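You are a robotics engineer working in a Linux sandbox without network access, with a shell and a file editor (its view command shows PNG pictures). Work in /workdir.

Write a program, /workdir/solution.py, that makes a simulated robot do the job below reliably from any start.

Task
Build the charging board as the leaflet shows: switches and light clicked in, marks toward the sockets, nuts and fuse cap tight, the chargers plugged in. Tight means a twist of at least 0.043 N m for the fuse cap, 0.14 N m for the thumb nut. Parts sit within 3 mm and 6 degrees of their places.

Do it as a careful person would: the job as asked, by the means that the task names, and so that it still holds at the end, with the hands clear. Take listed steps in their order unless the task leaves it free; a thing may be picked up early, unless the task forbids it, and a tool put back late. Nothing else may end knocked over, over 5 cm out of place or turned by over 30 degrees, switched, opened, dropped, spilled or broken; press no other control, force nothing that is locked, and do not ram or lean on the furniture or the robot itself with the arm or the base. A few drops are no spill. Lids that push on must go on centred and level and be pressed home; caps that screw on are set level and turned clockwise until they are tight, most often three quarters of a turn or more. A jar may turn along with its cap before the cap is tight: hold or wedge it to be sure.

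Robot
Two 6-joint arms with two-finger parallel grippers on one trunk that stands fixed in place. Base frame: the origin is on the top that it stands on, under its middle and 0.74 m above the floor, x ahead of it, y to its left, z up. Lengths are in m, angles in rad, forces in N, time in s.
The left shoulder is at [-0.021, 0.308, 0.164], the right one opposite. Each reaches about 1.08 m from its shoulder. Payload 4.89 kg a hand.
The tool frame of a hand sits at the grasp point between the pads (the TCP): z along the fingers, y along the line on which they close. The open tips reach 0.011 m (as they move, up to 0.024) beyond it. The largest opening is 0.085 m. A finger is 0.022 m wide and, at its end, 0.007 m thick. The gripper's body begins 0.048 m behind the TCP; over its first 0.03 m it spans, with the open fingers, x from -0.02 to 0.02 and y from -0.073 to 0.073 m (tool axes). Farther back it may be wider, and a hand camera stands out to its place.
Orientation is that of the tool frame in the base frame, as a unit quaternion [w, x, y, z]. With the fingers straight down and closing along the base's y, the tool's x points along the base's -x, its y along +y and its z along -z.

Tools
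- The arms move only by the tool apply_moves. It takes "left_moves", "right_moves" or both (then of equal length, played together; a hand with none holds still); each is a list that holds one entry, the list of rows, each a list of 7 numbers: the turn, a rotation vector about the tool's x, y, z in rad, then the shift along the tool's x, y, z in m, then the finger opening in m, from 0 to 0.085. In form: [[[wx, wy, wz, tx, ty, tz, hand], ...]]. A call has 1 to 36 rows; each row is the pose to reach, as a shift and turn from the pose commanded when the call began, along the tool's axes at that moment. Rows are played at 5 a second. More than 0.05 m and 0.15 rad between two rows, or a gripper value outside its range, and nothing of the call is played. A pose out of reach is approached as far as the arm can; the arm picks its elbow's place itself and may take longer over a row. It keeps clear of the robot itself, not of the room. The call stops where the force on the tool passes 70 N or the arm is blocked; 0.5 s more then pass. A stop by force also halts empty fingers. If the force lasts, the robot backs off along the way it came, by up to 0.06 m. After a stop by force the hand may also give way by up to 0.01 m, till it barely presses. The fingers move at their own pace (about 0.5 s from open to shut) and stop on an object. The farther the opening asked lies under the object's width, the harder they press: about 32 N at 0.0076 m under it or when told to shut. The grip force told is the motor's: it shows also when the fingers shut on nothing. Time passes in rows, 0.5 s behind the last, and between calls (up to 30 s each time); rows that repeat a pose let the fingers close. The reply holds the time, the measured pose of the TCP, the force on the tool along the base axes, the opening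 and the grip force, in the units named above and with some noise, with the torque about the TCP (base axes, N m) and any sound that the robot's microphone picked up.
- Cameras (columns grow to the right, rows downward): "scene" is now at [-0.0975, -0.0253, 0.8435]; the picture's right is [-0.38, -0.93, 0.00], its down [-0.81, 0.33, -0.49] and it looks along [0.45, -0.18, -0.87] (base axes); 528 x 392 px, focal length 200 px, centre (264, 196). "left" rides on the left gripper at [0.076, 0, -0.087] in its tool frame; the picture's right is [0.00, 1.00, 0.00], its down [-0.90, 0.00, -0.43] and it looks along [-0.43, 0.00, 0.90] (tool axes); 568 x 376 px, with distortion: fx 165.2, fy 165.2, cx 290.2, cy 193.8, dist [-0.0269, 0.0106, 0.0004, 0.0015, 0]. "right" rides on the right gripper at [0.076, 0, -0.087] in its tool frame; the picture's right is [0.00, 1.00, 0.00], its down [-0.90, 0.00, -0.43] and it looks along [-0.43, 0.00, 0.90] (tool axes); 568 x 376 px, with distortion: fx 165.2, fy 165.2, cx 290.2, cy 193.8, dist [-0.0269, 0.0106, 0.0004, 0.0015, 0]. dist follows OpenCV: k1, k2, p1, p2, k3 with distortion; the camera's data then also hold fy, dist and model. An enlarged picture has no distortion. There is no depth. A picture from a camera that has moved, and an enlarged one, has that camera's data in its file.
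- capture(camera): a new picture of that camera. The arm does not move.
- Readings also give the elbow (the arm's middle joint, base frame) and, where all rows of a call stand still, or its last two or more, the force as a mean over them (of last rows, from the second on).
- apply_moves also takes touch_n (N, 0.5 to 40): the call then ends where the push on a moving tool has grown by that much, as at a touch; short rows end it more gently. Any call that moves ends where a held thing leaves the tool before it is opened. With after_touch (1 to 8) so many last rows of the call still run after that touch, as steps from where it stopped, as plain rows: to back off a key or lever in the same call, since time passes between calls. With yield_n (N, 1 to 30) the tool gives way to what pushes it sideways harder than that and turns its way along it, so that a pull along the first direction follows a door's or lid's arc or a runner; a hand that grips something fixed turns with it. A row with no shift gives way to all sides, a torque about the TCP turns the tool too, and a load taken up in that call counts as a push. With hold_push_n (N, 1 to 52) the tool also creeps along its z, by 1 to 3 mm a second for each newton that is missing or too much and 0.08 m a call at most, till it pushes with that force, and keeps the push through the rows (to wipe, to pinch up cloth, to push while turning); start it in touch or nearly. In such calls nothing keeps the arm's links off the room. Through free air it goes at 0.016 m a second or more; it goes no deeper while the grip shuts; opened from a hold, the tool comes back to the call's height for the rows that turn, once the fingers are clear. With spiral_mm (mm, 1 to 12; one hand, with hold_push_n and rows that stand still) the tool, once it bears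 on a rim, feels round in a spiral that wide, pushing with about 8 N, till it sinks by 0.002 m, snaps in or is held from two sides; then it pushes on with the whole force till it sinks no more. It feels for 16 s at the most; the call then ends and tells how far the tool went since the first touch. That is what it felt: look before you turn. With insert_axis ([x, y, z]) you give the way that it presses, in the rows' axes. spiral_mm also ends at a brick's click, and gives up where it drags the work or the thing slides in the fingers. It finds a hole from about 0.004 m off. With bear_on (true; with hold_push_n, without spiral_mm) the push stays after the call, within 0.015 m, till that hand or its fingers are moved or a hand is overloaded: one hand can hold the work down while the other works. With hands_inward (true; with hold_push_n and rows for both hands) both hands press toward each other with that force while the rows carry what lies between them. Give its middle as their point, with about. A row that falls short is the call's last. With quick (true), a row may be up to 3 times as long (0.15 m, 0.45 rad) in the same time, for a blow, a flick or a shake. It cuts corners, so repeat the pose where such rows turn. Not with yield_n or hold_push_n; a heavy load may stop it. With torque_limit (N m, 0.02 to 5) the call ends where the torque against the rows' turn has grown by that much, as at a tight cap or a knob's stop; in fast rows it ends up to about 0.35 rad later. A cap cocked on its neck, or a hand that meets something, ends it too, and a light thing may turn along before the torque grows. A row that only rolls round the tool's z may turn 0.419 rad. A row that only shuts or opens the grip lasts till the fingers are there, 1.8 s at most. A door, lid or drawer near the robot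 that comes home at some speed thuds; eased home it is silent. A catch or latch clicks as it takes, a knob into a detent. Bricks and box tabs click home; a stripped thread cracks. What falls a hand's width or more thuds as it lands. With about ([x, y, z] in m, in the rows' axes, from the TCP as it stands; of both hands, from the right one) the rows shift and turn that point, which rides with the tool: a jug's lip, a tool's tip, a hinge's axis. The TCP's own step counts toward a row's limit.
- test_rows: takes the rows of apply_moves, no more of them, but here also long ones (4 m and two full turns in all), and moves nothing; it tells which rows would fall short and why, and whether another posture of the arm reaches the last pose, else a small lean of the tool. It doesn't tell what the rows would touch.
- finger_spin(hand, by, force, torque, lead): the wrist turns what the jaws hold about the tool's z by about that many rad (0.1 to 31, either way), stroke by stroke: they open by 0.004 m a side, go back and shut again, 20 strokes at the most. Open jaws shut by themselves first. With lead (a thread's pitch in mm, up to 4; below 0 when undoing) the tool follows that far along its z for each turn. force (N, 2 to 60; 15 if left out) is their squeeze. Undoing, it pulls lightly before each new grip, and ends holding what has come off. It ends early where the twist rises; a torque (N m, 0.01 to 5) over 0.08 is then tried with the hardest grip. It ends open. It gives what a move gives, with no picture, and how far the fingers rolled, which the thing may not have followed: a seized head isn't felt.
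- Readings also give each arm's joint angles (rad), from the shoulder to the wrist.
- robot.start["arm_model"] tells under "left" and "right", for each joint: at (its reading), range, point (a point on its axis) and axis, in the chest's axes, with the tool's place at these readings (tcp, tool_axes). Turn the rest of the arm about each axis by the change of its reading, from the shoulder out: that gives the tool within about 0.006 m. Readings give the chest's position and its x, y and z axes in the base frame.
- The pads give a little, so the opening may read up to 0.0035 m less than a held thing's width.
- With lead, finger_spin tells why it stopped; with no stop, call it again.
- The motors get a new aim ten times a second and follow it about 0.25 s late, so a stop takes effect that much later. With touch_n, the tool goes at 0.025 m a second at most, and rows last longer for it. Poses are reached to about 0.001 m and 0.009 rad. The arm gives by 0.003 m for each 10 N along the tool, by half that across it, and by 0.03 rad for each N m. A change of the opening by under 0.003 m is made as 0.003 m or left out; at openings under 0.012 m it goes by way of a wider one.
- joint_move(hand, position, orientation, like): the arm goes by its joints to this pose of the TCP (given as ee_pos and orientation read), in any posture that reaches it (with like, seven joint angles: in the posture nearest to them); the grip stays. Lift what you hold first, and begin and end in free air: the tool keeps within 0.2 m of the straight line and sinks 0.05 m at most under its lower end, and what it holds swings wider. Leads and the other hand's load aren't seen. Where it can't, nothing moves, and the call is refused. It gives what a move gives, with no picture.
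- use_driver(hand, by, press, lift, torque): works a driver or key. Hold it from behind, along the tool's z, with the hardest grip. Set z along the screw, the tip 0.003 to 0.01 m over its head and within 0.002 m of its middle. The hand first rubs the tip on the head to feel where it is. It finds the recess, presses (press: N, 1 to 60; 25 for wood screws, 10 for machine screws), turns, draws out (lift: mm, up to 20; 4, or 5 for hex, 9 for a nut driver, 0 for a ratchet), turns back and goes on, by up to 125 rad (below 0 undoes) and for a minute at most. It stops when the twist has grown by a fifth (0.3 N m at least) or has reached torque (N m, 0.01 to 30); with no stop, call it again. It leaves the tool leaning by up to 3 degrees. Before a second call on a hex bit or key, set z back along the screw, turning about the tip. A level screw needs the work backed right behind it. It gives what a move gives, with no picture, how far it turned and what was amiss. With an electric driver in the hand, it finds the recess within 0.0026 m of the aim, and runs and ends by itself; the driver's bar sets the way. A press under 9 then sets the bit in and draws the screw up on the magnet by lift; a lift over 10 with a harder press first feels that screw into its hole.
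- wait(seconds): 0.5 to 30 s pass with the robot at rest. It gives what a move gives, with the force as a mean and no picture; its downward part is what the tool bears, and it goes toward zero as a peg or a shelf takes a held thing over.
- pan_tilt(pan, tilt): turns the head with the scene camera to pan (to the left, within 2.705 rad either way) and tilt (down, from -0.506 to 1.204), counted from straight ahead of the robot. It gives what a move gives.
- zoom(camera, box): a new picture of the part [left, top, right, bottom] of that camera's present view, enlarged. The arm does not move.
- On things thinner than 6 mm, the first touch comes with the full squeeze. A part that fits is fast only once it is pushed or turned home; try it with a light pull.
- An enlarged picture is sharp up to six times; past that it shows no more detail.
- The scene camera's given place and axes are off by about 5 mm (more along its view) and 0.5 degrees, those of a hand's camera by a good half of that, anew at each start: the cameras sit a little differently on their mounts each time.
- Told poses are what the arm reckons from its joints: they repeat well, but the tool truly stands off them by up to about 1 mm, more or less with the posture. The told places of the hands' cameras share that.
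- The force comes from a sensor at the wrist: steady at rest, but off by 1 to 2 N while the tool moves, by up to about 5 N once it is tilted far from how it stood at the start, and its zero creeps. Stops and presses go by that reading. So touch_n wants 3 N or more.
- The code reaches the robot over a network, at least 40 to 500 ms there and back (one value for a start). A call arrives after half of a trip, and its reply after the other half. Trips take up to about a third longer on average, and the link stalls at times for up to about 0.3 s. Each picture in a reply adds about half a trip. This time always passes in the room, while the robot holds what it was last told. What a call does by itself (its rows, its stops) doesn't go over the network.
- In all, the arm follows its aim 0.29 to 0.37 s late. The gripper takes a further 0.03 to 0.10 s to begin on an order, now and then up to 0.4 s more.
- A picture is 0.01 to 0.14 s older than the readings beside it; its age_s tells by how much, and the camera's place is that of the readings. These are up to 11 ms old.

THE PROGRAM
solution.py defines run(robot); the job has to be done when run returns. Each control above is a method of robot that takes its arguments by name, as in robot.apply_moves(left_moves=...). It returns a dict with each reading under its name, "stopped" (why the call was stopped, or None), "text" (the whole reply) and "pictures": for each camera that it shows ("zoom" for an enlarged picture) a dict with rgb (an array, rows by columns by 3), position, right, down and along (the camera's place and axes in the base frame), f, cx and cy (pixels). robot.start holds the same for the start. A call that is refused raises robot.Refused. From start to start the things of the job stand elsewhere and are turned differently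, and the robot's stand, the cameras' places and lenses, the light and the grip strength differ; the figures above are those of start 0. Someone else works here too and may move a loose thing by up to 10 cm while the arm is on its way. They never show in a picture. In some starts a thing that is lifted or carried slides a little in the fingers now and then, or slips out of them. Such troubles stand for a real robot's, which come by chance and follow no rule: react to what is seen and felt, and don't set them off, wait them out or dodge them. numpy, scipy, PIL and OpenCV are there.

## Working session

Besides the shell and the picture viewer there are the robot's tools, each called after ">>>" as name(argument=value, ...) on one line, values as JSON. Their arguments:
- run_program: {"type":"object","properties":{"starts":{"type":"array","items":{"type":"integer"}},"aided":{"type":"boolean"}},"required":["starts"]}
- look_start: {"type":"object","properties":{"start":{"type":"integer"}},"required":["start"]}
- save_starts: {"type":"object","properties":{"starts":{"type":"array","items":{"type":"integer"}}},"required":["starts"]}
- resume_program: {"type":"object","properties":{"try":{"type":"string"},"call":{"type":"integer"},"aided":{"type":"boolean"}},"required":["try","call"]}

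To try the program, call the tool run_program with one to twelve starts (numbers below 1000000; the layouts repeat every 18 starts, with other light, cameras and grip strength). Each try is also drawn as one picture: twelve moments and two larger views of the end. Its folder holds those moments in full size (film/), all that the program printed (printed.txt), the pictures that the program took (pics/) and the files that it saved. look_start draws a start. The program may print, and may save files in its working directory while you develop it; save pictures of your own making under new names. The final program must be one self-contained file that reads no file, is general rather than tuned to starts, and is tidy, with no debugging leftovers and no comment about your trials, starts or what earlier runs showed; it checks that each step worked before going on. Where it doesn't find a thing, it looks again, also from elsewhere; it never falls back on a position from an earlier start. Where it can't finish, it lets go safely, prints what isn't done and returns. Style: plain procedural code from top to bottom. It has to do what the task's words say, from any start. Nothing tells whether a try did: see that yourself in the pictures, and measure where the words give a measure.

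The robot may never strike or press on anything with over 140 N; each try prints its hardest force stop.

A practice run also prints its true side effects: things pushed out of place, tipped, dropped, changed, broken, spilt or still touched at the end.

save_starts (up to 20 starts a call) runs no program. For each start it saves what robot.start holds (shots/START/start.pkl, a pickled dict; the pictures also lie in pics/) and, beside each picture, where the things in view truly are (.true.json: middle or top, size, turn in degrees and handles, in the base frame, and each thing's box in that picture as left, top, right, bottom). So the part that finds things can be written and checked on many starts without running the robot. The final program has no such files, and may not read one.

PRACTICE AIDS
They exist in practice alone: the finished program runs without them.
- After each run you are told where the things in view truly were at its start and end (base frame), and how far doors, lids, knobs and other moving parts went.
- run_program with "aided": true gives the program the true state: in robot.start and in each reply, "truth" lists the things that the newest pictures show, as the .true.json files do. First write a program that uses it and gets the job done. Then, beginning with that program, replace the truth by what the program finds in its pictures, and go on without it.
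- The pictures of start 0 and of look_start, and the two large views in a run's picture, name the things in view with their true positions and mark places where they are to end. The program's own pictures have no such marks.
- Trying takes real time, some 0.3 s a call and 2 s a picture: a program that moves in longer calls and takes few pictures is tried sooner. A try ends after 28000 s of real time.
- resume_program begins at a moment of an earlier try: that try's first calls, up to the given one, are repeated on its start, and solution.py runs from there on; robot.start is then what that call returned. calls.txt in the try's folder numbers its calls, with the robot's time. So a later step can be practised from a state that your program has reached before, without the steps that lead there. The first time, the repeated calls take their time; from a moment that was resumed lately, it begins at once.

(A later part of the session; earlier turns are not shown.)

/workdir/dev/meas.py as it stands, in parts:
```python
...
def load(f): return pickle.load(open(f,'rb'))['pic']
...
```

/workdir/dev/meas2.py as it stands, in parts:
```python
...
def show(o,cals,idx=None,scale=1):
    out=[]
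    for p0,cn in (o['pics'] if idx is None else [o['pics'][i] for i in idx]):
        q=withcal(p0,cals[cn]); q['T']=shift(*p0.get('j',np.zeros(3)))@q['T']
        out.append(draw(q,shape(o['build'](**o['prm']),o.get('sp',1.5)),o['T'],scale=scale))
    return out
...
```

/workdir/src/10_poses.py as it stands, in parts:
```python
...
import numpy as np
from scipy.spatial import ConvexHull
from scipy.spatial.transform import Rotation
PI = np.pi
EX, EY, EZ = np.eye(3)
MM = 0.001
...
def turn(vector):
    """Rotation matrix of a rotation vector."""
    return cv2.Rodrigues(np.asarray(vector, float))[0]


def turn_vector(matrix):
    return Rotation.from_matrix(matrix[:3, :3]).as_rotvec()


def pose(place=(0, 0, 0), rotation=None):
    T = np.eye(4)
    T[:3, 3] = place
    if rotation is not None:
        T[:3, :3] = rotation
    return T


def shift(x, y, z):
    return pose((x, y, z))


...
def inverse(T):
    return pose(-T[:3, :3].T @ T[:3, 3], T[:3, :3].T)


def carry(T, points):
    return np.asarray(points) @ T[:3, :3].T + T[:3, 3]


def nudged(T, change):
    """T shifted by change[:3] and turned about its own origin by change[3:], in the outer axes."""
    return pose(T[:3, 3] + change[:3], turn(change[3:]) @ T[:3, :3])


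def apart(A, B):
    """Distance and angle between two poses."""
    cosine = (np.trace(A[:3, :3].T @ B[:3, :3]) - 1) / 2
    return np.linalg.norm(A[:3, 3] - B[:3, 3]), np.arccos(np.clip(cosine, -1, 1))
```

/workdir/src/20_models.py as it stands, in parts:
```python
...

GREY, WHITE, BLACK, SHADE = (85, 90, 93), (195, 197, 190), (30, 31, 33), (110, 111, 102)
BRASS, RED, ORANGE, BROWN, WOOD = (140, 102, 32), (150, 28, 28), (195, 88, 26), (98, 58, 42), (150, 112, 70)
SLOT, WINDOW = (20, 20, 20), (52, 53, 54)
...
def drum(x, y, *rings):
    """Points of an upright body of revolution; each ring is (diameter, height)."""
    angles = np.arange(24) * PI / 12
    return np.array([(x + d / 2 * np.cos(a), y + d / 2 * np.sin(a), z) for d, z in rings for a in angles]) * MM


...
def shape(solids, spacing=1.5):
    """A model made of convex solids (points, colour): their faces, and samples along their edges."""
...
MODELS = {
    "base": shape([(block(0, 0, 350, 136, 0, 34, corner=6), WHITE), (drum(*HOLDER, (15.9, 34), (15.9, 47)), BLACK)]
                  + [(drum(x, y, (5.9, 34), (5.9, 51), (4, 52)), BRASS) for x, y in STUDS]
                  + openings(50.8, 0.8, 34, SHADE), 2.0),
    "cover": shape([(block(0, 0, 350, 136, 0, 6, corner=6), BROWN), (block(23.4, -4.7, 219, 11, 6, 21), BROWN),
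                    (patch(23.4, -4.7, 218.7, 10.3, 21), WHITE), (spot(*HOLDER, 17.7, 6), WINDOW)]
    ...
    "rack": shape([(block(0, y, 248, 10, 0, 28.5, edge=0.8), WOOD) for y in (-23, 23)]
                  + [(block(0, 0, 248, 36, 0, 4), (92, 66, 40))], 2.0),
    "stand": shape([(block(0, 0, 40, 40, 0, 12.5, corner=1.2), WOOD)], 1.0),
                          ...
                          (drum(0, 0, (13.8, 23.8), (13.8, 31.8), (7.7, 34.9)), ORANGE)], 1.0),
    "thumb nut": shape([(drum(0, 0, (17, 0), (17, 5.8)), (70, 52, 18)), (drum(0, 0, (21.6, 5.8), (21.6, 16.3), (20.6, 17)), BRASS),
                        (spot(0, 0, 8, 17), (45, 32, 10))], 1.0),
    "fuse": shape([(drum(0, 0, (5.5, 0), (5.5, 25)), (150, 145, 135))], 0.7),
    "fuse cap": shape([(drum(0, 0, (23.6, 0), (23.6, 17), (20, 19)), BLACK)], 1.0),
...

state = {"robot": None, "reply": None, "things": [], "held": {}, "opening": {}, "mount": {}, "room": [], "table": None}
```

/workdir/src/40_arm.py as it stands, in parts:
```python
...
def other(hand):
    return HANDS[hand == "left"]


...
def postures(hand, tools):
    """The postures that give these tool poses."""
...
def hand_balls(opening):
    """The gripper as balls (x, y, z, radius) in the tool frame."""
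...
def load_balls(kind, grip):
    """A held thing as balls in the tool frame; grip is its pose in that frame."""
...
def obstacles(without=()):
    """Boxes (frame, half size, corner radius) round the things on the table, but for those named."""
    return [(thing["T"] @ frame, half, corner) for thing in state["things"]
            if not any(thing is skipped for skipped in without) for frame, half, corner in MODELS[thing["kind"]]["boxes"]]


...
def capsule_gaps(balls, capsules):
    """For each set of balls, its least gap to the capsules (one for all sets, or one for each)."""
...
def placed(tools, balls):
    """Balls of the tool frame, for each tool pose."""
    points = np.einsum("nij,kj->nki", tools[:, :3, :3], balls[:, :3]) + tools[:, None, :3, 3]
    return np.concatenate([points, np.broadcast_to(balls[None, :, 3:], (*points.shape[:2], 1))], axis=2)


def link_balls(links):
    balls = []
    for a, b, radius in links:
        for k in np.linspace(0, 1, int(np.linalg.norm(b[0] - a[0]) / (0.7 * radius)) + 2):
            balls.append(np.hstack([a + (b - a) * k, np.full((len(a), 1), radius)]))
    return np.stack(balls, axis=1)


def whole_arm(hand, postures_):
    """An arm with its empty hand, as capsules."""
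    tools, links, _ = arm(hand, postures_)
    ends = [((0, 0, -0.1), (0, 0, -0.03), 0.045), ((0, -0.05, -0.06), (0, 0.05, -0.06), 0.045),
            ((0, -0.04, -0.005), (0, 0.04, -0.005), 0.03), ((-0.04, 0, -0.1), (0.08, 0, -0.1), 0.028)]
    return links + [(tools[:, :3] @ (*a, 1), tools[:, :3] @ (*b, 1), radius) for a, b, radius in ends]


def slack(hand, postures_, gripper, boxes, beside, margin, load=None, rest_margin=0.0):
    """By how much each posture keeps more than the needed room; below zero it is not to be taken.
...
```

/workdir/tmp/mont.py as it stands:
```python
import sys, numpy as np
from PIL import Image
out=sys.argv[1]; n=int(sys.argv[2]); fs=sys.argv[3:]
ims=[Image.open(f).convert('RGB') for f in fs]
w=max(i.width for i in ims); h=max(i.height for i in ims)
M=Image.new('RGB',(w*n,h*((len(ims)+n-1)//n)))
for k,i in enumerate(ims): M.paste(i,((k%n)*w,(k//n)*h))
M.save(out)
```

View /workdir/start0/pics/000_scene.png

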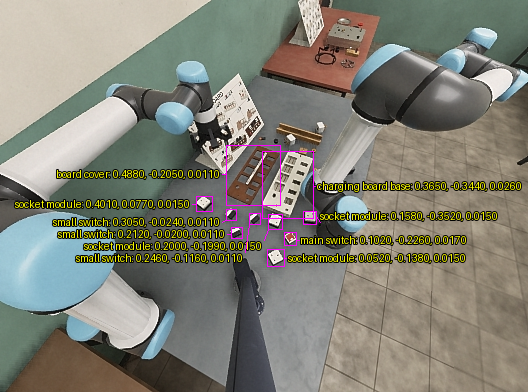

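```bash
cd /workdir; ls runs runs/006_start3 runs/007_start3 runs/008_start3 shots/3 shots/3/pics; cat shots/3/pics/*scene.true.json | head -c 5000; cat dev/e1.py; python -c "
import pickle
s=pickle.load(open('shots/3/start.pkl','rb'))
for k,v in s.items():
    if k not in ('pictures','arm_model','text'): print(k, v)
print({k:(v if k!='rgb' else v.shape) for k,v in s['pictures']['scene'].items()})
print({k:(v if k!='rgb' else v.shape) for k,v in s['pictures']['right'].items()})
"
```

```text
runs:
002_start1
003_start3
004_start3
005_start3
006_start3
007_start3
008_start3

runs/006_start3:
b00.pkl
b00.png
b01.pkl
b01.png
b02.pkl
b02.png
b03.pkl
b03.png
b04.pkl
b04.png
b05.pkl
b05.png
b06.pkl
b06.png
b07.pkl
b07.png
b08.pkl
b08.png
b09.pkl
b09.png
b10.pkl
b10.png
b11.pkl
b11.png
c0.pkl
c0.png
c1.pkl
c1.png
c2.pkl
c2.png
calls.txt
cap2.pkl
cap2.png
ch10.pkl
ch10.png
ch11.pkl
ch11.png
ch12.pkl
ch12.png
ch20.pkl
ch20.png
ch21.pkl
ch21.png
ch22.pkl
ch22.png
film
film.png
fuse0.pkl
fuse0.png
fuse1.pkl
fuse1.png
fuse2.pkl
fuse2.png
main0.pkl
main0.png
main1.pkl
main1.png
main2.pkl
main2.png
nut0.pkl
nut0.png
nut1.pkl
nut1.png
nut2.pkl
nut2.png
pics
pilot0.pkl
pilot0.png
pilot1.pkl
pilot1.png
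pilot2.pkl
pilot2.png
printed.txt
sock0.pkl
sock0.png
sock1.pkl
sock1.png
sock2.pkl
sock2.png
solution.py
sw1.pkl
sw1.png
trough0.pkl
trough0.png
trough1.pkl
trough1.png
trough2.pkl
trough2.png

runs/007_start3:
calls.txt
f1.pkl
f1.png
f2.pkl
f2.png
f3.pkl
f3.png
f4.pkl
f4.png
film
film.png
g0.pkl
g0.png
g1.pkl
g1.png
g2.pkl
g2.png
g3.pkl
g3.png
leaf0.pkl
leaf0.png
leaf1.pkl
leaf1.png
leaf2.pkl
leaf2.png
mast0.pkl
mast0.png
pics
printed.txt
s0.pkl
s0.png
s1.pkl
s1.png
s2.pkl
s2.png
solution.py

runs/008_start3:
calls.txt
film
film.png
m0.pkl
m0.png
m0z.pkl
m0z.png
pics
printed.txt
solution.py

shots/3:
pics
start.pkl

shots/3/pics:
000_left.json
000_left.png
000_left.true.json
000_right.json
000_right.png
000_right.true.json
000_scene.json
000_scene.png
000_scene.true.json
{"time_s": 0.0, "things": [{"name": "charging board base", "centre": [0.372, -0.353, 0.026], "size": [0.352, 0.136, 0.052], "yaw": -43.0, "tilt": 0, "foot_top_z": [0.0, 0.052], "box": [279, 156, 335, 226]}, {"name": "socket module", "centre": [0.157, -0.345, 0.015], "size": [0.05, 0.05, 0.03], "yaw": -100.0, "tilt": 0, "foot_top_z": [0.0, 0.03], "box": [317, 224, 332, 237]}, {"name": "socket module", "centre": [0.236, 0.064, 0.015], "size": [0.05, 0.05, 0.03], "yaw": 53.0, "tilt": 0, "foot_top_z": [0.0, 0.03], "box": [217, 228, 233, 244]}, {"name": "socket module", "centre": [0.095, -0.289, 0.015], "size": [0.05, 0.05, 0.03], "yaw": -18.0, "tilt": 0, "foot_top_z": [0.0, 0.03], "box": [310, 241, 325, 255]}, {"name": "socket module", "centre": [0.265, 0.149, 0.015], "size": [0.05, 0.05, 0.03], "yaw": -59.0, "tilt": 0, "foot_top_z": [0.0, 0.03], "box": [195, 226, 212, 243]}, {"name": "board cover", "centre": [0.482, -0.225, 0.011], "size": [0.35, 0.136, 0.021], "yaw": -45.0, "tilt": 0, "foot_top_z": [0.0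, 0.021], "box": [245, 148, 303, 210]}, {"name": "fuse", "centre": [0.56, -0.487, 0.017], "size": [0.006, 0.006, 0.025], "yaw": -52.0, "tilt": 0, "foot_top_z": [0.004, 0.029]}, {"name": "small switch", "centre": [0.187, -0.194, 0.011], "size": [0.022, 0.038, 0.034], "yaw": -116.0, "tilt": 90, "foot_top_z": [0.0, 0.022], "box": [282, 226, 293, 238]}, {"name": "small switch", "centre": [0.339, -0.032, 0.011], "size": [0.022, 0.038, 0.034], "yaw": -8.0, "tilt": 90, "foot_top_z": [0.0, 0.022], "box": [237, 205, 248, 215]}, {"name": "small switch", "centre": [0.309, -0.081, 0.011], "size": [0.022, 0.038, 0.034], "yaw": 73.0, "tilt": 90, "foot_top_z": [0.0, 0.022], "box": [250, 208, 261, 219]}, {"name": "small switch", "centre": [0.083, -0.193, 0.011], "size": [0.022, 0.038, 0.034], "yaw": -40.0, "tilt": 90, "foot_top_z": [0.0, 0.022], "box": [289, 251, 302, 264]}, {"name": "main switch", "centre": [0.102, -0.009, 0.017], "size": [0.034, 0.038, 0.034], "yaw": -169.0, "tilt": 0, "foot_top_z": [0.0, 0.034], "box": [243, 256, 255, 266]}, {"name": "pilot light", "centre": [0.606, -0.403, 0.007], "size": [0.014, 0.014, 0.035], "yaw": 32.0, "tilt": 90, "foot_top_z": [0.0, 0.014]}, {"name": "thumb nut", "centre": [0.635, -0.451, 0.009], "size": [0.022, 0.021, 0.017], "yaw": -173.0, "tilt": 0, "foot_top_z": [0.0, 0.017]}, {"name": "thumb nut", "centre": [0.692, -0.38, 0.009], "size": [0.022, 0.021, 0.017], "yaw": 159.0, "tilt": 0, "foot_top_z": [0.0, 0.017]}, {"name": "fuse cap", "centre": [0.248, -0.405, 0.01], "size": [0.024, 0.024, 0.019], "yaw": 128.0, "tilt": 0, "foot_top_z": [0.0, 0.019], "box": [326, 206, 332, 212]}]}def run(robot):
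    init(robot)
    move('left',[0.35,0.3,0.4],down(np.pi))
    move('right',[0.069,-0.7673,0.38])
    go('right',[0.45,-0.45,0.35],down(np.pi))
    Rv=down(np.radians(135),-np.radians(65))
    if go('right',np.array([0.3,-0.25,0.33])-Rv@[0.076,0,-0.087],Rv): cap('right','m0'); zoom_at('right',np.array([0,0,0.12]),2.5,'m0z')
    go('right',[0.45,-0.45,0.35],down(np.pi))
    go('right',[0.2,-0.8,0.35],down(np.pi/2))
    go('right',*fk('right',[-2.7,0.1,1.5,1.6,np.pi/2,-1.5]))
    go('left',[0.25,0.2,0.35],down(-np.pi/2))
    go('left',[-0.05,0.2,0.35],down(-np.pi/2))
    Rv=down(np.radians(-90),-np.radians(55))
    if go('left',np.array([-0.03,0.27,0.36])-Rv@[0.076,0,-0.087],Rv): cap('left','m1'); zoom_at('left',np.array([0,0,0.12]),2.5,'m1z')
    go('left',[-0.05,0.2,0.35],down(-np.pi/2))
    go('left',[0.25,0.1,0.35],down(0))
    move('left',[0.25,0.0,0.1],o=0.05)
    r=test('left',[([0.25-0.01*k,0,0.1],down(0)) for k in range(1,20)]); print(r)
    r=test('left',[([0.25,0,0.1],down(0)),([0.25,-0.2,0.1],down(0))]); print(r['text'])
    r=test('left',[([0.25-0.005*k,-0.01*k,0.1],down(0)) for k in range(1,37)]); print(r['text'])
    r=test('left',[([0.25,0,0.1-0.02*k],down(0)) for k in range(1,10)]); print(r['text'])
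    r=test('left',[([0.25-0.005*k,0.01*k,0.1],down(0)) for k in range(1,37)]); print(r['text'])
stopped None
time_s 0.0
left_ee_pos [0.5601, -0.0325, 0.3316]
left_orientation [0.001, 0.0, 1.0, -0.001]
left_contact_force [0.0, 0.0, 0.0]
left_moment [0.0, 0.0, 0.0]
left_opening 0.0851
left_gripper_force 0.1
left_joint angles [0.536, 0.408, 0.0, 1.114, 1.524, 1.571, 0.536]
left_elbow [0.2021, 0.3279, 0.554]
right_ee_pos [0.069, -0.7673, 0.2716]
right_orientation [0.0, 0.0, 1.0, 0.0]
right_contact_force [0.0, 0.0, 0.0]
right_moment [0.0, 0.0, 0.0]
right_opening 0.0851
right_gripper_force 0.1
right_joint angles [-1.941, -0.41, 0.0, 2.084, 1.674, 1.571, -1.939]
right_elbow [0.1281, -0.2649, 0.554]
chest position [0.0002, -0.0, 0.164]
chest axes [[1.0, 0.0, 0.0], [0.0, 1.0, 0.0], [0.0, 0.0, 1.0]]
head pan, tilt [-0.248, 1.028]
{'position': array([-0.0924, -0.0171,  0.8458]), 'right': array([-0.2455, -0.9694,  0.    ]), 'down': array([-0.83  ,  0.2102, -0.5166]), 'along': array([ 0.5008, -0.1268, -0.8562]), 'f': 209.5, 'cx': 264.0, 'cy': 196.0, 'age_s': 0.054, 'rgb': (392, 528, 3)}
{'position': array([-0.007 , -0.7667,  0.3589]), 'right': array([-5.0e-04,  1.0e+00,  1.2e-03]), 'down': array([ 0.9033, -0.    ,  0.429 ]), 'along': array([ 0.429 ,  0.0014, -0.9033]), 'f': 165.2, 'cx': 290.2, 'cy': 193.8, 'fy': 165.2, 'dist': array([-0.0269,  0.0106,  0.0004,  0.0015,  0.    ]), 'model': 'radial', 'age_s': 0.044, 'rgb': (376, 568, 3)}
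```

```bash
cd /workdir; python tmp/mont.py tmp/a.png 3 runs/007_start3/s0.png runs/007_start3/s1.png runs/007_start3/s2.png runs/006_start3/b03.png runs/006_start3/ch11.png runs/006_start3/sw1.png runs/006_start3/fuse1.png runs/006_start3/trough1.png runs/007_start3/f3.png; python - <<'E'
import json,glob,numpy as np
for i in range(18):
    seen={}
    for f in glob.glob(f'/workdir/shots/{i}/pics/*.true.json'):
        for t in json.load(open(f))['things']:
            seen[(t['name'],tuple(t['centre']))]=t
    print(i,len(seen),sorted(set(k[0] for k in seen))[:0], [ (k[0][:7],k[1][:2]) for k in seen if k[0].startswith('charging')])
E
```

```text
0 16 [] [('chargin', (0.365, -0.344))]
1 16 [] [('chargin', (0.385, -0.344))]
2 16 [] [('chargin', (0.365, -0.344))]
3 16 [] [('chargin', (0.372, -0.353))]
4 16 [] [('chargin', (0.364, -0.346))]
5 16 [] [('chargin', (0.365, -0.344))]
6 16 [] [('chargin', (0.367, -0.346))]
7 16 [] [('chargin', (0.322, -0.507))]
8 16 [] [('chargin', (0.311, -0.278))]
9 16 [] [('chargin', (0.376, 0.338))]
10 16 [] [('chargin', (0.365, -0.344))]
11 16 [] [('chargin', (0.294, -0.273))]
12 16 [] [('chargin', (0.219, -0.186))]
13 16 [] [('chargin', (0.365, -0.344))]
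14 16 [] [('chargin', (0.324, 0.475))]
15 16 [] [('chargin', (0.344, -0.317))]
16 16 [] [('chargin', (0.363, 0.342))]
17 16 [] [('chargin', (0.364, 0.334))]
```

View /workdir/tmp/a.png

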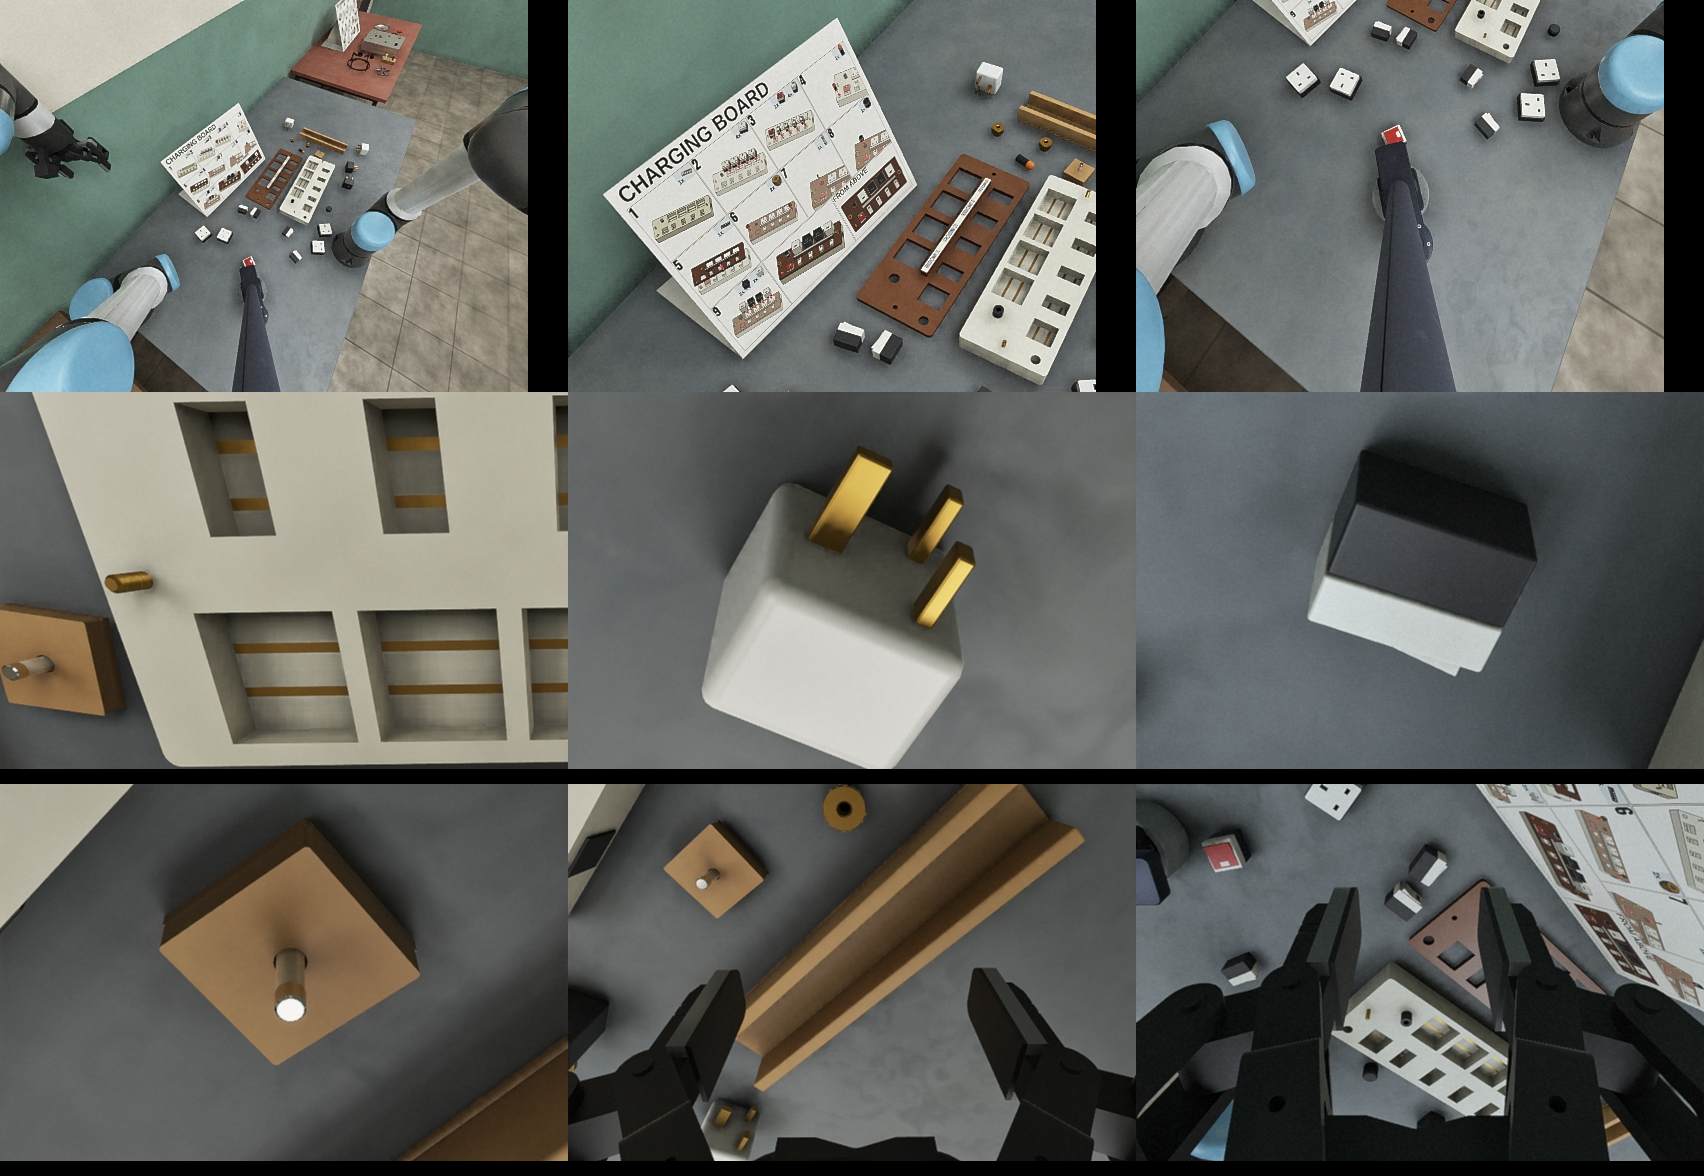

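```bash
cd /workdir; cat > src/45_motion.py <<'E'


# ---------------------------------------------------------------- moving

CRUISE = 0.072
ROOM = 0.012


def call(control, **arguments):
    state["reply"] = getattr(state["robot"], control)(**arguments)
    return state["reply"]


def tool(hand):
    w, x, y, z = state["reply"][hand + "_orientation"]
    return pose(state["reply"][hand + "_ee_pos"], Rotation.from_quat([x, y, z, w]).as_matrix())


def posture(hand):
    return postures(hand, tool(hand))[0]


def gap(hand):
    """The measured opening of the fingers."""
    return float(np.clip(state["reply"][hand + "_opening"], 0, WIDEST))


def raised(T, height):
    return shift(0, 0, height) @ T


def line(A, B, step=0.02):
    """Poses on the straight way from A to B."""
    change = np.concatenate([B[:3, 3] - A[:3, 3], turn_vector(B @ inverse(A))])
    count = int(max(np.linalg.norm(change[:3]) / step, np.linalg.norm(change[3:]) / 0.1)) + 1
    return [nudged(A, change * (k + 1) / count) for k in range(count)]


def play(hand, tools, opening=None, **options):
    """Lead the tool through these poses; gives why it was stopped, or None."""
    if opening is not None:
        state["opening"][hand] = float(np.clip(opening, 0, WIDEST))
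    stopped = None
    while len(tools) and not stopped:
        back, rows = inverse(tool(hand)), []
        for T in tools[:36]:
            row = np.concatenate([turn_vector(back @ T), (back @ T)[:3, 3], [state["opening"][hand]]])
            if rows and np.linalg.norm(row[:3] - rows[-1][:3]) > 0.148:
                break
            rows.append(row)
        stopped = call("apply_moves", **{hand + "_moves": [np.array(rows).tolist()]}, **options)["stopped"]
        tools = tools[len(rows):]
    load = state["held"].get(hand)
    if load:
        load["T"] = tool(hand) @ load["grip"]
    return stopped


def set_fingers(hand, opening):
    """Open or shut the fingers where they stand."""
    play(hand, [tool(hand)], opening)


def stump(hand):
    """The part of an arm that cannot get out of the way, as capsules."""
    return arm(hand, np.zeros(6))[1][:1]


def transit_slack(hand, postures_, gripper, load, boxes, beside):
    """Like slack, for postures on the way: these keep more room, and the hand stays above loose things."""
    balls = gripper if load is None else np.vstack([gripper, load])
    tools = arm(hand, postures_)[0]
    lowest = (tools[:, 2, :3] @ balls[:, :3].T + tools[:, 2, 3:] - balls[:, 3]).min(1)
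    return np.minimum(slack(hand, postures_, gripper, boxes, beside, ROOM, load, ROOM), lowest - CRUISE)


def between(a, b, step=0.05):
    """Postures on the straight way from a to b."""
    count = int(np.abs((b - a) * PACE).max() / step) + 1
    return a + (b - a) * np.arange(1, count + 1)[:, None] / count


def find_way(start, goal, room):
    """The corners of a short way between two postures on which room(postures) is not negative, or None."""
    def free(a, b):
        gaps = room(np.vstack([a, between(a, b)]))
        return np.all(gaps >= min(gaps[0], 0) * np.maximum(1.01 - np.arange(len(gaps)) / 8, 0))

    if free(start, goal):
        return [start, goal]
    random = np.random.default_rng(0)
    for spread in (0.3, 1.0, 2.0):
        nodes = start + (goal - start) * np.clip(random.uniform(-0.3, 1.3, (400, 1)), 0, 1)
        nodes += random.normal(size=(400, 6)) * spread * (0.3, 0.15, 0, 0.3, 0.3, 0.5) * random.uniform(size=(400, 1))
        nodes[:, 2] += random.uniform(0, 0.15 + 0.15 * spread, 400)
        nodes = np.vstack([start, goal, nodes[room(nodes) > 0.005][:100]])
        costs = np.linalg.norm((nodes[:, None] - nodes) * PACE, axis=2) + 0.2
        checked = set()
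        for _ in range(400):
            lengths, before = dijkstra(costs, indices=0, return_predecessors=True)
            if np.isinf(lengths[1]):
                break
            way = [1]
            while way[0]:
                way.insert(0, before[way[0]])
            for leg in zip(way, way[1:]):
                if leg not in checked and not free(*nodes[list(leg)]):
                    costs[leg] = costs[leg[::-1]] = np.inf
                    break
                checked.add(leg)
            else:
                return list(nodes[way])
    return None


def way_rows(hand, corners):
    """Tool poses along a way, as far apart as rows may be, with a rest at each corner."""
    rows = []
    for a, b in zip(corners, corners[1:]):
        tools = arm(hand, np.vstack([a, between(a, b, 0.02)]))[0]
        steps = [max(np.array(apart(A, B)) / (0.044, 0.13)) for A, B in zip(tools, tools[1:])]
        covered = np.concatenate([[0], np.cumsum(steps)])
        shares = np.interp(np.linspace(0, covered[-1], int(covered[-1]) + 2)[1:], covered, np.linspace(0, 1, len(covered)))
        leg = list(arm(hand, a + (b - a) * shares[:, None])[0])
        rows += leg + leg[-1:]
    return rows


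def rise(hand, low, room):
    """The lowest pose straight above low from which the hand can travel."""
    tops = [raised(low, height) for height in np.arange(0, 0.25, 0.01)]
    gaps = room(postures(hand, tops))
    return tops[np.argmax(np.minimum(gaps, 0.002))]


def perches(hand):
    """Postures in which an idle arm can wait, the nearest first."""
    now = posture(hand)
    grid = np.array([(heading, reach, height, 0, PI / 2, np.clip(now[5], -2.8, 2.8)) for heading in np.arange(-2.8, 2.81, 0.2)
                     for reach in (0.25, 0.4, 0.55) for height in (0.3, 0.45)])
    grid = grid[slack(hand, grid, hand_balls(WIDEST), obstacles(), whole_arm(other(hand), posture(other(hand))), 0.03) > 0]
    return grid[np.argsort(np.linalg.norm((grid - now) * PACE, axis=1))]


def make_room(hand, tools):
    """Move this arm, if need be, out of the way of the other one, which is to pass through these poses."""
    swept = link_balls(whole_arm(other(hand), postures(other(hand), tools))).reshape(1, -1, 4)
    if capsule_gaps(swept, whole_arm(hand, posture(hand)))[0] > 0.025:
        return
    choices = perches(hand)
    gaps = capsule_gaps(swept, whole_arm(hand, choices))
    for k in np.argsort(-np.minimum(gaps, 0.1), kind="stable")[:5]:
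        if gaps[k] > 0.01 and perch(hand, choices[k]):
            return
    raise RuntimeError(f"the {hand} arm cannot make room")


def route(hand, goal, beside):
    """Tool poses from here straight up, across, and straight down to goal, or None."""
    load = state["held"].get(hand)
    gripper = hand_balls(gap(hand) if load else max(gap(hand), state["opening"][hand]))
    balls, boxes = load and load_balls(load["kind"], load["grip"]), obstacles([load])

    def room(postures_):
        return transit_slack(hand, postures_, gripper, balls, boxes, beside)

    here = tool(hand)
    first, last = rise(hand, here, room), rise(hand, goal, room)
    corners = find_way(*postures(hand, [first, last]), room)
    if corners is None:
        return None
    up = line(here, first) + [first] if apart(here, first)[0] > 0.002 else []
    down = line(last, goal) + [goal] if apart(last, goal)[0] > 0.002 else []
    return up + way_rows(hand, corners) + down


def follow(hand, tools, opening=None):
    stopped = play(hand, tools, opening)
    distance, angle = apart(tool(hand), tools[-1])
    if stopped or distance > 0.01 or angle > 0.06:
        raise RuntimeError(f"the {hand} arm did not arrive: {stopped or 'it fell short'}")


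def perch(hand, goal):
    """Move an idle arm to a posture, round the other arm as it stands; tells whether there was a way."""
    tools = route(hand, arm(hand, goal)[0][0], whole_arm(other(hand), posture(other(hand))))
    if tools:
        follow(hand, tools)
    return bool(tools)


def travel(hand, goal, onward=()):
    """Bring the tool to goal; the other arm makes room for that, and for the poses onward."""
    tools = route(hand, goal, stump(other(hand)))
    if tools is None:
        raise RuntimeError(f"the {hand} arm finds no way")
    make_room(other(hand), tools + list(onward))
    follow(hand, tools)
E
cat > src/50_vision.py <<'E'


# ---------------------------------------------------------------- pictures

POLE = [(np.array([a]), np.array([b]), radius) for a, b, radius in (
    ((0, 0, 0.01), (0, 0, 0.04), 0.056), ((-0.105, 0, 0.097), (0.045, 0, 0.097), 0.033), ((-0.015, 0, 0.1), (-0.14, 0, 0.7), 0.025))]


def told_view(raw):
    """The camera's pose as the robot tells it."""
    axes = np.stack([raw["right"], raw["down"], raw["along"]], axis=1)
    return pose(raw["position"], Rotation.from_matrix(axes).as_matrix())


def view(picture):
    """The camera's true pose, as far as it is known."""
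    return picture["told"] @ state["mount"][picture["camera"]]


def project(picture, points):
    """Pixel places of points."""
    v = carry(inverse(view(picture)), points)
    return v[..., :2] / np.maximum(v[..., 2:], 1e-3) * picture["f"] + picture["centre"]


def unproject(picture, pixels, height=0.0):
    """The points at that height that these pixels show."""
    T = view(picture)
    flat = (np.asarray(pixels) - picture["centre"]) / picture["f"]
    rays = flat @ T[:3, :2].T + T[:3, 2]
    return T[:3, 3] + rays * (height - T[2, 3]) / np.minimum(rays[..., 2:], -0.02)


def sample(image, pixels, outside=0):
    pixels = np.atleast_3d(pixels.T).T.astype(np.float32) if pixels.ndim == 2 else pixels.astype(np.float32)
    return cv2.remap(image, pixels[..., 0], pixels[..., 1], cv2.INTER_LINEAR, borderValue=outside)


def robot_depth(picture):
    """For each pixel, how far off it shows the robot itself; far where it does not."""
    balls = [link_balls(POLE)[0]]
    for hand in HANDS:
        balls += [link_balls(arm(hand, posture(hand))[1])[0] + (0, 0, 0, 0.012),
                  placed(tool(hand)[None], hand_balls(gap(hand)))[0] + (0, 0, 0, 0.0015 if hand == picture["camera"] else 0.012)]
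    balls = np.vstack(balls)
    v = carry(inverse(view(picture)), balls[:, :3])
    reach = np.linalg.norm(v, axis=1)
    depth = np.full(picture["rgb"].shape[:2], 9, np.float32)
    for k in np.argsort(-reach):
        if v[k, 2] > balls[k, 3] + 0.002:
            axis = v[k] / reach[k]
            across = np.cross(axis, EY) / np.linalg.norm(np.cross(axis, EY))
            ring = drum(0, 0, (2000 * balls[k, 3] * reach[k] / np.sqrt(reach[k] ** 2 - balls[k, 3] ** 2), 0))
            rim = carry(view(picture), v[k] + ring[:, :2] @ [across, np.cross(axis, across)])
            cv2.fillConvexPoly(depth, np.clip(project(picture, rim), -9999, 9999).round().astype(np.int32), float(reach[k]))
    return depth


def prepare(camera, raw):
    """A camera's picture with what the matching needs."""
    picture = {"camera": camera, "told": told_view(raw), "rgb": raw["rgb"], "f": raw["f"],
               "centre": np.array([raw["cx"], raw["cy"]]) - 0.5,
               "root": cv2.GaussianBlur(np.sqrt(raw["rgb"].astype(np.float32)), (0, 0), 0.9)}
    picture["robot"] = robot_depth(picture)
    return picture


def take(hand, points):
    """A picture from a hand's camera, enlarged to show these points."""
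    raw = state["robot"].start["pictures"][hand]
    size = np.array(raw["rgb"].shape[1::-1])
    v = carry(inverse(tool(hand) @ state["eye"][hand]), points)
    flat = np.clip(v[:, :2] / np.maximum(v[:, 2:], 0.01), -2, 2)
    pixels = flat * (1 + raw["dist"][0] * np.minimum(np.sum(flat ** 2, axis=1, keepdims=True), 1)) * raw["f"] + (raw["cx"], raw["cy"])
    pixels = np.clip(pixels, 0, size)
    half = size / 2 * np.clip(np.max((np.ptp(pixels, axis=0) + 8) / size), 1 / 6, 0.9)
    middle = np.clip((pixels.min(0) + pixels.max(0)) / 2, half, size - half)
    box = np.concatenate([middle - half, middle + half]).round().astype(int).tolist()
    return prepare(hand, call("zoom", camera=hand, box=box)["pictures"]["zoom"])


def outline(thing, margin=0.0):
    """Points round a thing."""
    points = carry(thing["T"], MODELS[thing["kind"]]["hull"])
    return (points[:, None] + margin * np.array([EX, -EX, EY, -EY])).reshape(-1, 3)


def cast(things, eye, targets):
    """For rays from eye through targets: where each first meets a thing, as a share of the way, and the colour there."""
    nearest, colours = np.full(len(targets), np.inf), np.full(len(targets), GREY)
    reach = np.linalg.norm(targets - eye, axis=1)
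    ways = (targets - eye) / reach[:, None]
    for thing in things:
        model, local = MODELS[thing["kind"]], carry(inverse(thing["T"]), eye)
        towards = carry(thing["T"], model["middle"]) - eye
        aimed = np.flatnonzero(towards @ towards - np.maximum(ways @ towards, 0) ** 2 < model["radius"] ** 2)
        if not len(aimed):
            continue
        rays = ways[aimed] @ thing["T"][:3, :3]
        for planes, colour, (middle, radius) in zip(model["planes"], model["colours"], model["bounds"]):
            near = np.flatnonzero((middle - local) @ (middle - local) - (rays @ (middle - local)) ** 2 < radius ** 2)
            if not len(near):
                continue
            heights = planes[:, :3] @ local + planes[:, 3]
            closing = -(planes[:, :3] / np.where(np.abs(heights) < 1e-9, 1e-9, heights)[:, None]) @ rays[near].T
            enter = closing[heights > 0].min(0, initial=1e9)
            leave = closing[heights <= 0].max(0, initial=0)
            near = aimed[near]
            hit = (enter > leave) & (enter * reach[near] * np.minimum(nearest[near], 1e6) > 1)
            nearest[near[hit]] = 1 / (enter[hit] * reach[near[hit]])
            colours[near[hit]] = colour
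    return nearest, colours


# ---------------------------------------------------------------- fitting things to the edges in pictures

def visible_edges(picture, thing, most=600):
    """A thing's edge samples in view: points and tangents in its own frame, and the colour step due across each."""
    eye, T = view(picture)[:3, 3], thing["T"]
    edges = MODELS[thing["kind"]]["edges"]
    front = [np.sum((edges[:, :3] - carry(inverse(T), eye)) * edges[:, k:k + 3], axis=1) < 0 for k in (6, 9)]
    edges = edges[(front[0] != front[1]) | (front[0] & (edges[:, 12] > 0))]
    pixels = project(picture, carry(T, edges[:, :3])).round().astype(int)
    inside = np.all((pixels > 4) & (pixels < np.array(picture["rgb"].shape[1::-1]) - 5), axis=1)
    edges, pixels = edges[inside], pixels[inside]
    edges = edges[picture["robot"][pixels[:, 1], pixels[:, 0]] > np.linalg.norm(carry(T, edges[:, :3]) - eye, axis=1)]
    edges = edges[np.linspace(0, len(edges) - 1, min(most, len(edges))).astype(int)]
    points = carry(T, edges[:, :3])
    across = np.cross(points - eye, edges[:, 3:6] @ T[:3, :3].T)
    reach, lengths = np.linalg.norm(points - eye, axis=1), np.linalg.norm(across, axis=1)
    across *= (np.maximum(0.4 * MM, 0.8 * reach / picture["f"]) / np.maximum(lengths, 1e-9))[:, None]
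    others = [o for o in state["things"] if o is not thing]
    depth, colours = (a.reshape(3, -1) for a in cast([thing] + others, eye, np.vstack([points, points + across, points - across])))
    beside = cast(others, eye, np.vstack([points + 3 * across, points - 3 * across]))[0].reshape(2, -1).min(0)
    keep = ((1 - depth[0]) * reach < 0.6 * MM) & ((1 - beside) * reach < 4 * MM) & (lengths > 0.25 * reach)
    step = np.sqrt(PALETTE[colours[1]]) - np.sqrt(PALETTE[colours[2]])
    return edges[keep, :3], edges[keep, 3:6], step[keep]


def find_edges(picture, T, edges, reach):
    """For each edge sample: its normal in the picture, the offset along it to the best edge within reach pixels, and its strength."""
    points, tangents, step = edges
    pixels = project(picture, carry(T, points))
    along = project(picture, carry(T, points + 1e-4 * tangents)) - pixels
    normals = along[:, ::-1] * (-1, 1) / np.maximum(np.linalg.norm(along, axis=1, keepdims=True), 1e-9)
    offsets = np.arange(-reach - 1, reach + 1.01, 0.5)
    spots = (pixels + offsets[:, None, None] * normals).astype(np.float32)
    profile = cv2.remap(picture["root"], spots[..., 0], spots[..., 1], cv2.INTER_LINEAR, borderMode=cv2.BORDER_REPLICATE)
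    change, size = profile[2:] - profile[:-2], np.linalg.norm(step, axis=1)
    signed, plain = np.sum(change * step, axis=2) / np.maximum(size, 1e-6), np.linalg.norm(change, axis=2)
    strength = np.where(size > 1.5, np.maximum(signed, 0.3 * plain), 0.6 * plain)
    peak = (strength[1:-1] >= strength[:-2]) & (strength[1:-1] > strength[2:])
    merit = np.sqrt(strength[1:-1]) * peak * np.exp(-(offsets[2:-2, None] / reach) ** 2)
    best, n = merit.argmax(0) + 1, np.arange(len(pixels))
    a, b, c = strength[best - 1, n], strength[best, n], strength[best + 1, n]
    fine = np.clip(0.25 * (a - c) / np.minimum(a - 2 * b + c, -1e-9), -0.25, 0.25)
    return normals, offsets[best + 1] + fine, b * (merit.max(0) > 0)


def edge_terms(picture, thing, edges, reach):
    """The offsets to the picture's edges, their weights, and how they answer to a shift and turn of the thing."""
    normals, offsets, strength = find_edges(picture, thing["T"], edges, reach)
    T, points = view(picture), carry(thing["T"], edges[0])
    v = carry(inverse(T), points)
    slope = np.column_stack([normals, -np.sum(normals * v[:, :2], axis=1) / v[:, 2]]) * picture["f"] / v[:, 2:] @ T[:3, :3].T
    weights = np.minimum(strength / 0.35, 1) * (strength > 0.06) / (1 + (offsets / (0.25 * reach)) ** 2) ** 2 / 4
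    of_thing = np.hstack([slope, np.cross(points - thing["T"][:3, 3], slope)])
    of_camera = -np.hstack([slope @ T[:3, :3], np.cross(points - T[:3, 3], slope) @ T[:3, :3]])
    return offsets, weights, of_thing, of_camera


def flat(slide=0.01, swing=0.2):
    """The freedom of a thing that rests on a level top: each row is a likely shift and turn."""
    return np.diag([slide, slide, 0, 0, 0, swing])[[0, 1, 5]]


def fit(pictures, loose, error, mount=0.0):
    """Move things, given as (thing, freedom), till their edges lie on those of the pictures.

    They may be off by error to begin with. With mount, the pictures' camera is set right too.
    """
    bounds = np.cumsum([6 + 3 * len(pictures)] + [len(freedom) for _, freedom in loose])
    total = np.zeros(bounds[-1])
    play_of_mount, wobble = mount * np.array([1, 1, 1, 2, 2, 2]), 0.1 * mount
    for turn_ in range(9):
        normal, pull = np.eye(len(total)), -total
        if turn_ % 3 == 0:
            edges = [[visible_edges(picture, thing) for thing, _ in loose] for picture in pictures]
        for i, picture in enumerate(pictures):
            for k, (thing, freedom) in enumerate(loose):
                if len(edges[i][k][0]) < 6:
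                    continue
                scale = picture["f"] / np.linalg.norm(thing["T"][:3, 3] - view(picture)[:3, 3])
                reach = np.ceil(np.clip(1.5 * error * scale * 0.65 ** turn_, 2, 40))
                offsets, weights, of_thing, of_camera = edge_terms(picture, thing, edges[i][k], reach)
                terms = np.hstack([of_camera * play_of_mount, of_camera[:, :3] * wobble, of_thing @ freedom.T])
                which = np.r_[:6, 6 + 3 * i:9 + 3 * i, bounds[k]:bounds[k + 1]]
                normal[np.ix_(which, which)] += terms.T @ (terms * weights[:, None])
                pull[which] += terms.T @ (weights * offsets)
        change = np.linalg.solve(normal, pull)
        total += change
        for k, (thing, freedom) in enumerate(loose):
            place(thing, nudged(thing["T"], change[bounds[k]:bounds[k + 1]] @ freedom))
        if mount:
            camera = pictures[0]["camera"]
            state["mount"][camera] = state["mount"][camera] @ nudged(np.eye(4), change[:6] * play_of_mount)
            for i, picture in enumerate(pictures):
                picture["told"] = picture["told"] @ pose(change[6 + 3 * i:9 + 3 * i] * wobble)


def support(picture, thing):
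    """The share of a thing's clear edges that the picture bears out; zero if too few are in view."""
    edges = visible_edges(picture, thing)
    clear = np.linalg.norm(edges[2], axis=1) > 3
    if clear.sum() < 12:
        return 0.0
    scale = picture["f"] / np.linalg.norm(thing["T"][:3, 3] - view(picture)[:3, 3])
    allowed = max(1.0, 0.5 * MM * scale)
    _, offsets, strength = find_edges(picture, thing["T"], [part[clear] for part in edges], np.ceil(2 * allowed))
    return np.mean((np.abs(offsets) < allowed) & (strength > 0.2))


def place(thing, T):
    """Give a thing a new pose; what is fitted to it goes along."""
    for part in state["things"]:
        if part.get("on") is thing:
            place(part, T @ inverse(thing["T"]) @ part["T"])
    thing["T"] = T
E
python - <<'E'
import re
s=open('/workdir/src/20_models.py').read()
old=s[s.index('GREY, WHITE'):s.index('FILM =')]
new='''GREY, WHITE, BLACK, SHADE, WINDOW, BRASS, DULL, RED, ORANGE, BROWN, WOOD, GROOVE, STEEL = range(13)
PALETTE = np.array([(85, 90, 93), (195, 197, 190), (30, 31, 33), (110, 111, 102), (52, 53, 54), (140, 102, 32), (60, 44, 15),
                    (150, 28, 28), (195, 88, 26), (98, 58, 42), (150, 112, 70), (92, 66, 40), (150, 145, 135)], np.float32)
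'''
s=s.replace(old,new).replace('SLOT','BLACK').replace('(92, 66, 40))]','GROOVE)]').replace('(70, 52, 18)','DULL').replace('(45, 32, 10)','DULL').replace('(150, 145, 135))]','STEEL)]')
s=s.replace('"mount": {}, ','"eye": {}, "mount": {}, ')
open('/workdir/src/20_models.py','w').write(s)
s=open('/workdir/src/10_poses.py').read()
s=s.replace('from scipy.spatial import ConvexHull','from scipy.sparse.csgraph import dijkstra\nfrom scipy.spatial import ConvexHull')
open('/workdir/src/10_poses.py','w').write(s)
E
cat > build.sh <<'E'
#!/bin/bash
# build.sh            -> final solution.py ; build.sh dev/a.py dev/b.py -> dev build with these appended
cd /workdir; cat src/*.py "$@" > solution.py; python -m py_compile solution.py && wc -l solution.py
E
chmod +x build.sh; ./build.sh
python - <<'E'
import pickle,cv2,numpy as np
ims=[pickle.load(open(f'/workdir/shots/{i}/start.pkl','rb'))['pictures']['scene']['rgb'] for i in range(18)]
ims=[cv2.resize(i,(396,294),interpolation=cv2.INTER_AREA) for i in ims]+[np.zeros((294,396,3),np.uint8)]*2
cv2.imwrite('/workdir/tmp/a.png',np.vstack([np.hstack(ims[i:i+5]) for i in range(0,20,5)])[...,::-1])
E
```

```text
817 solution.py
```

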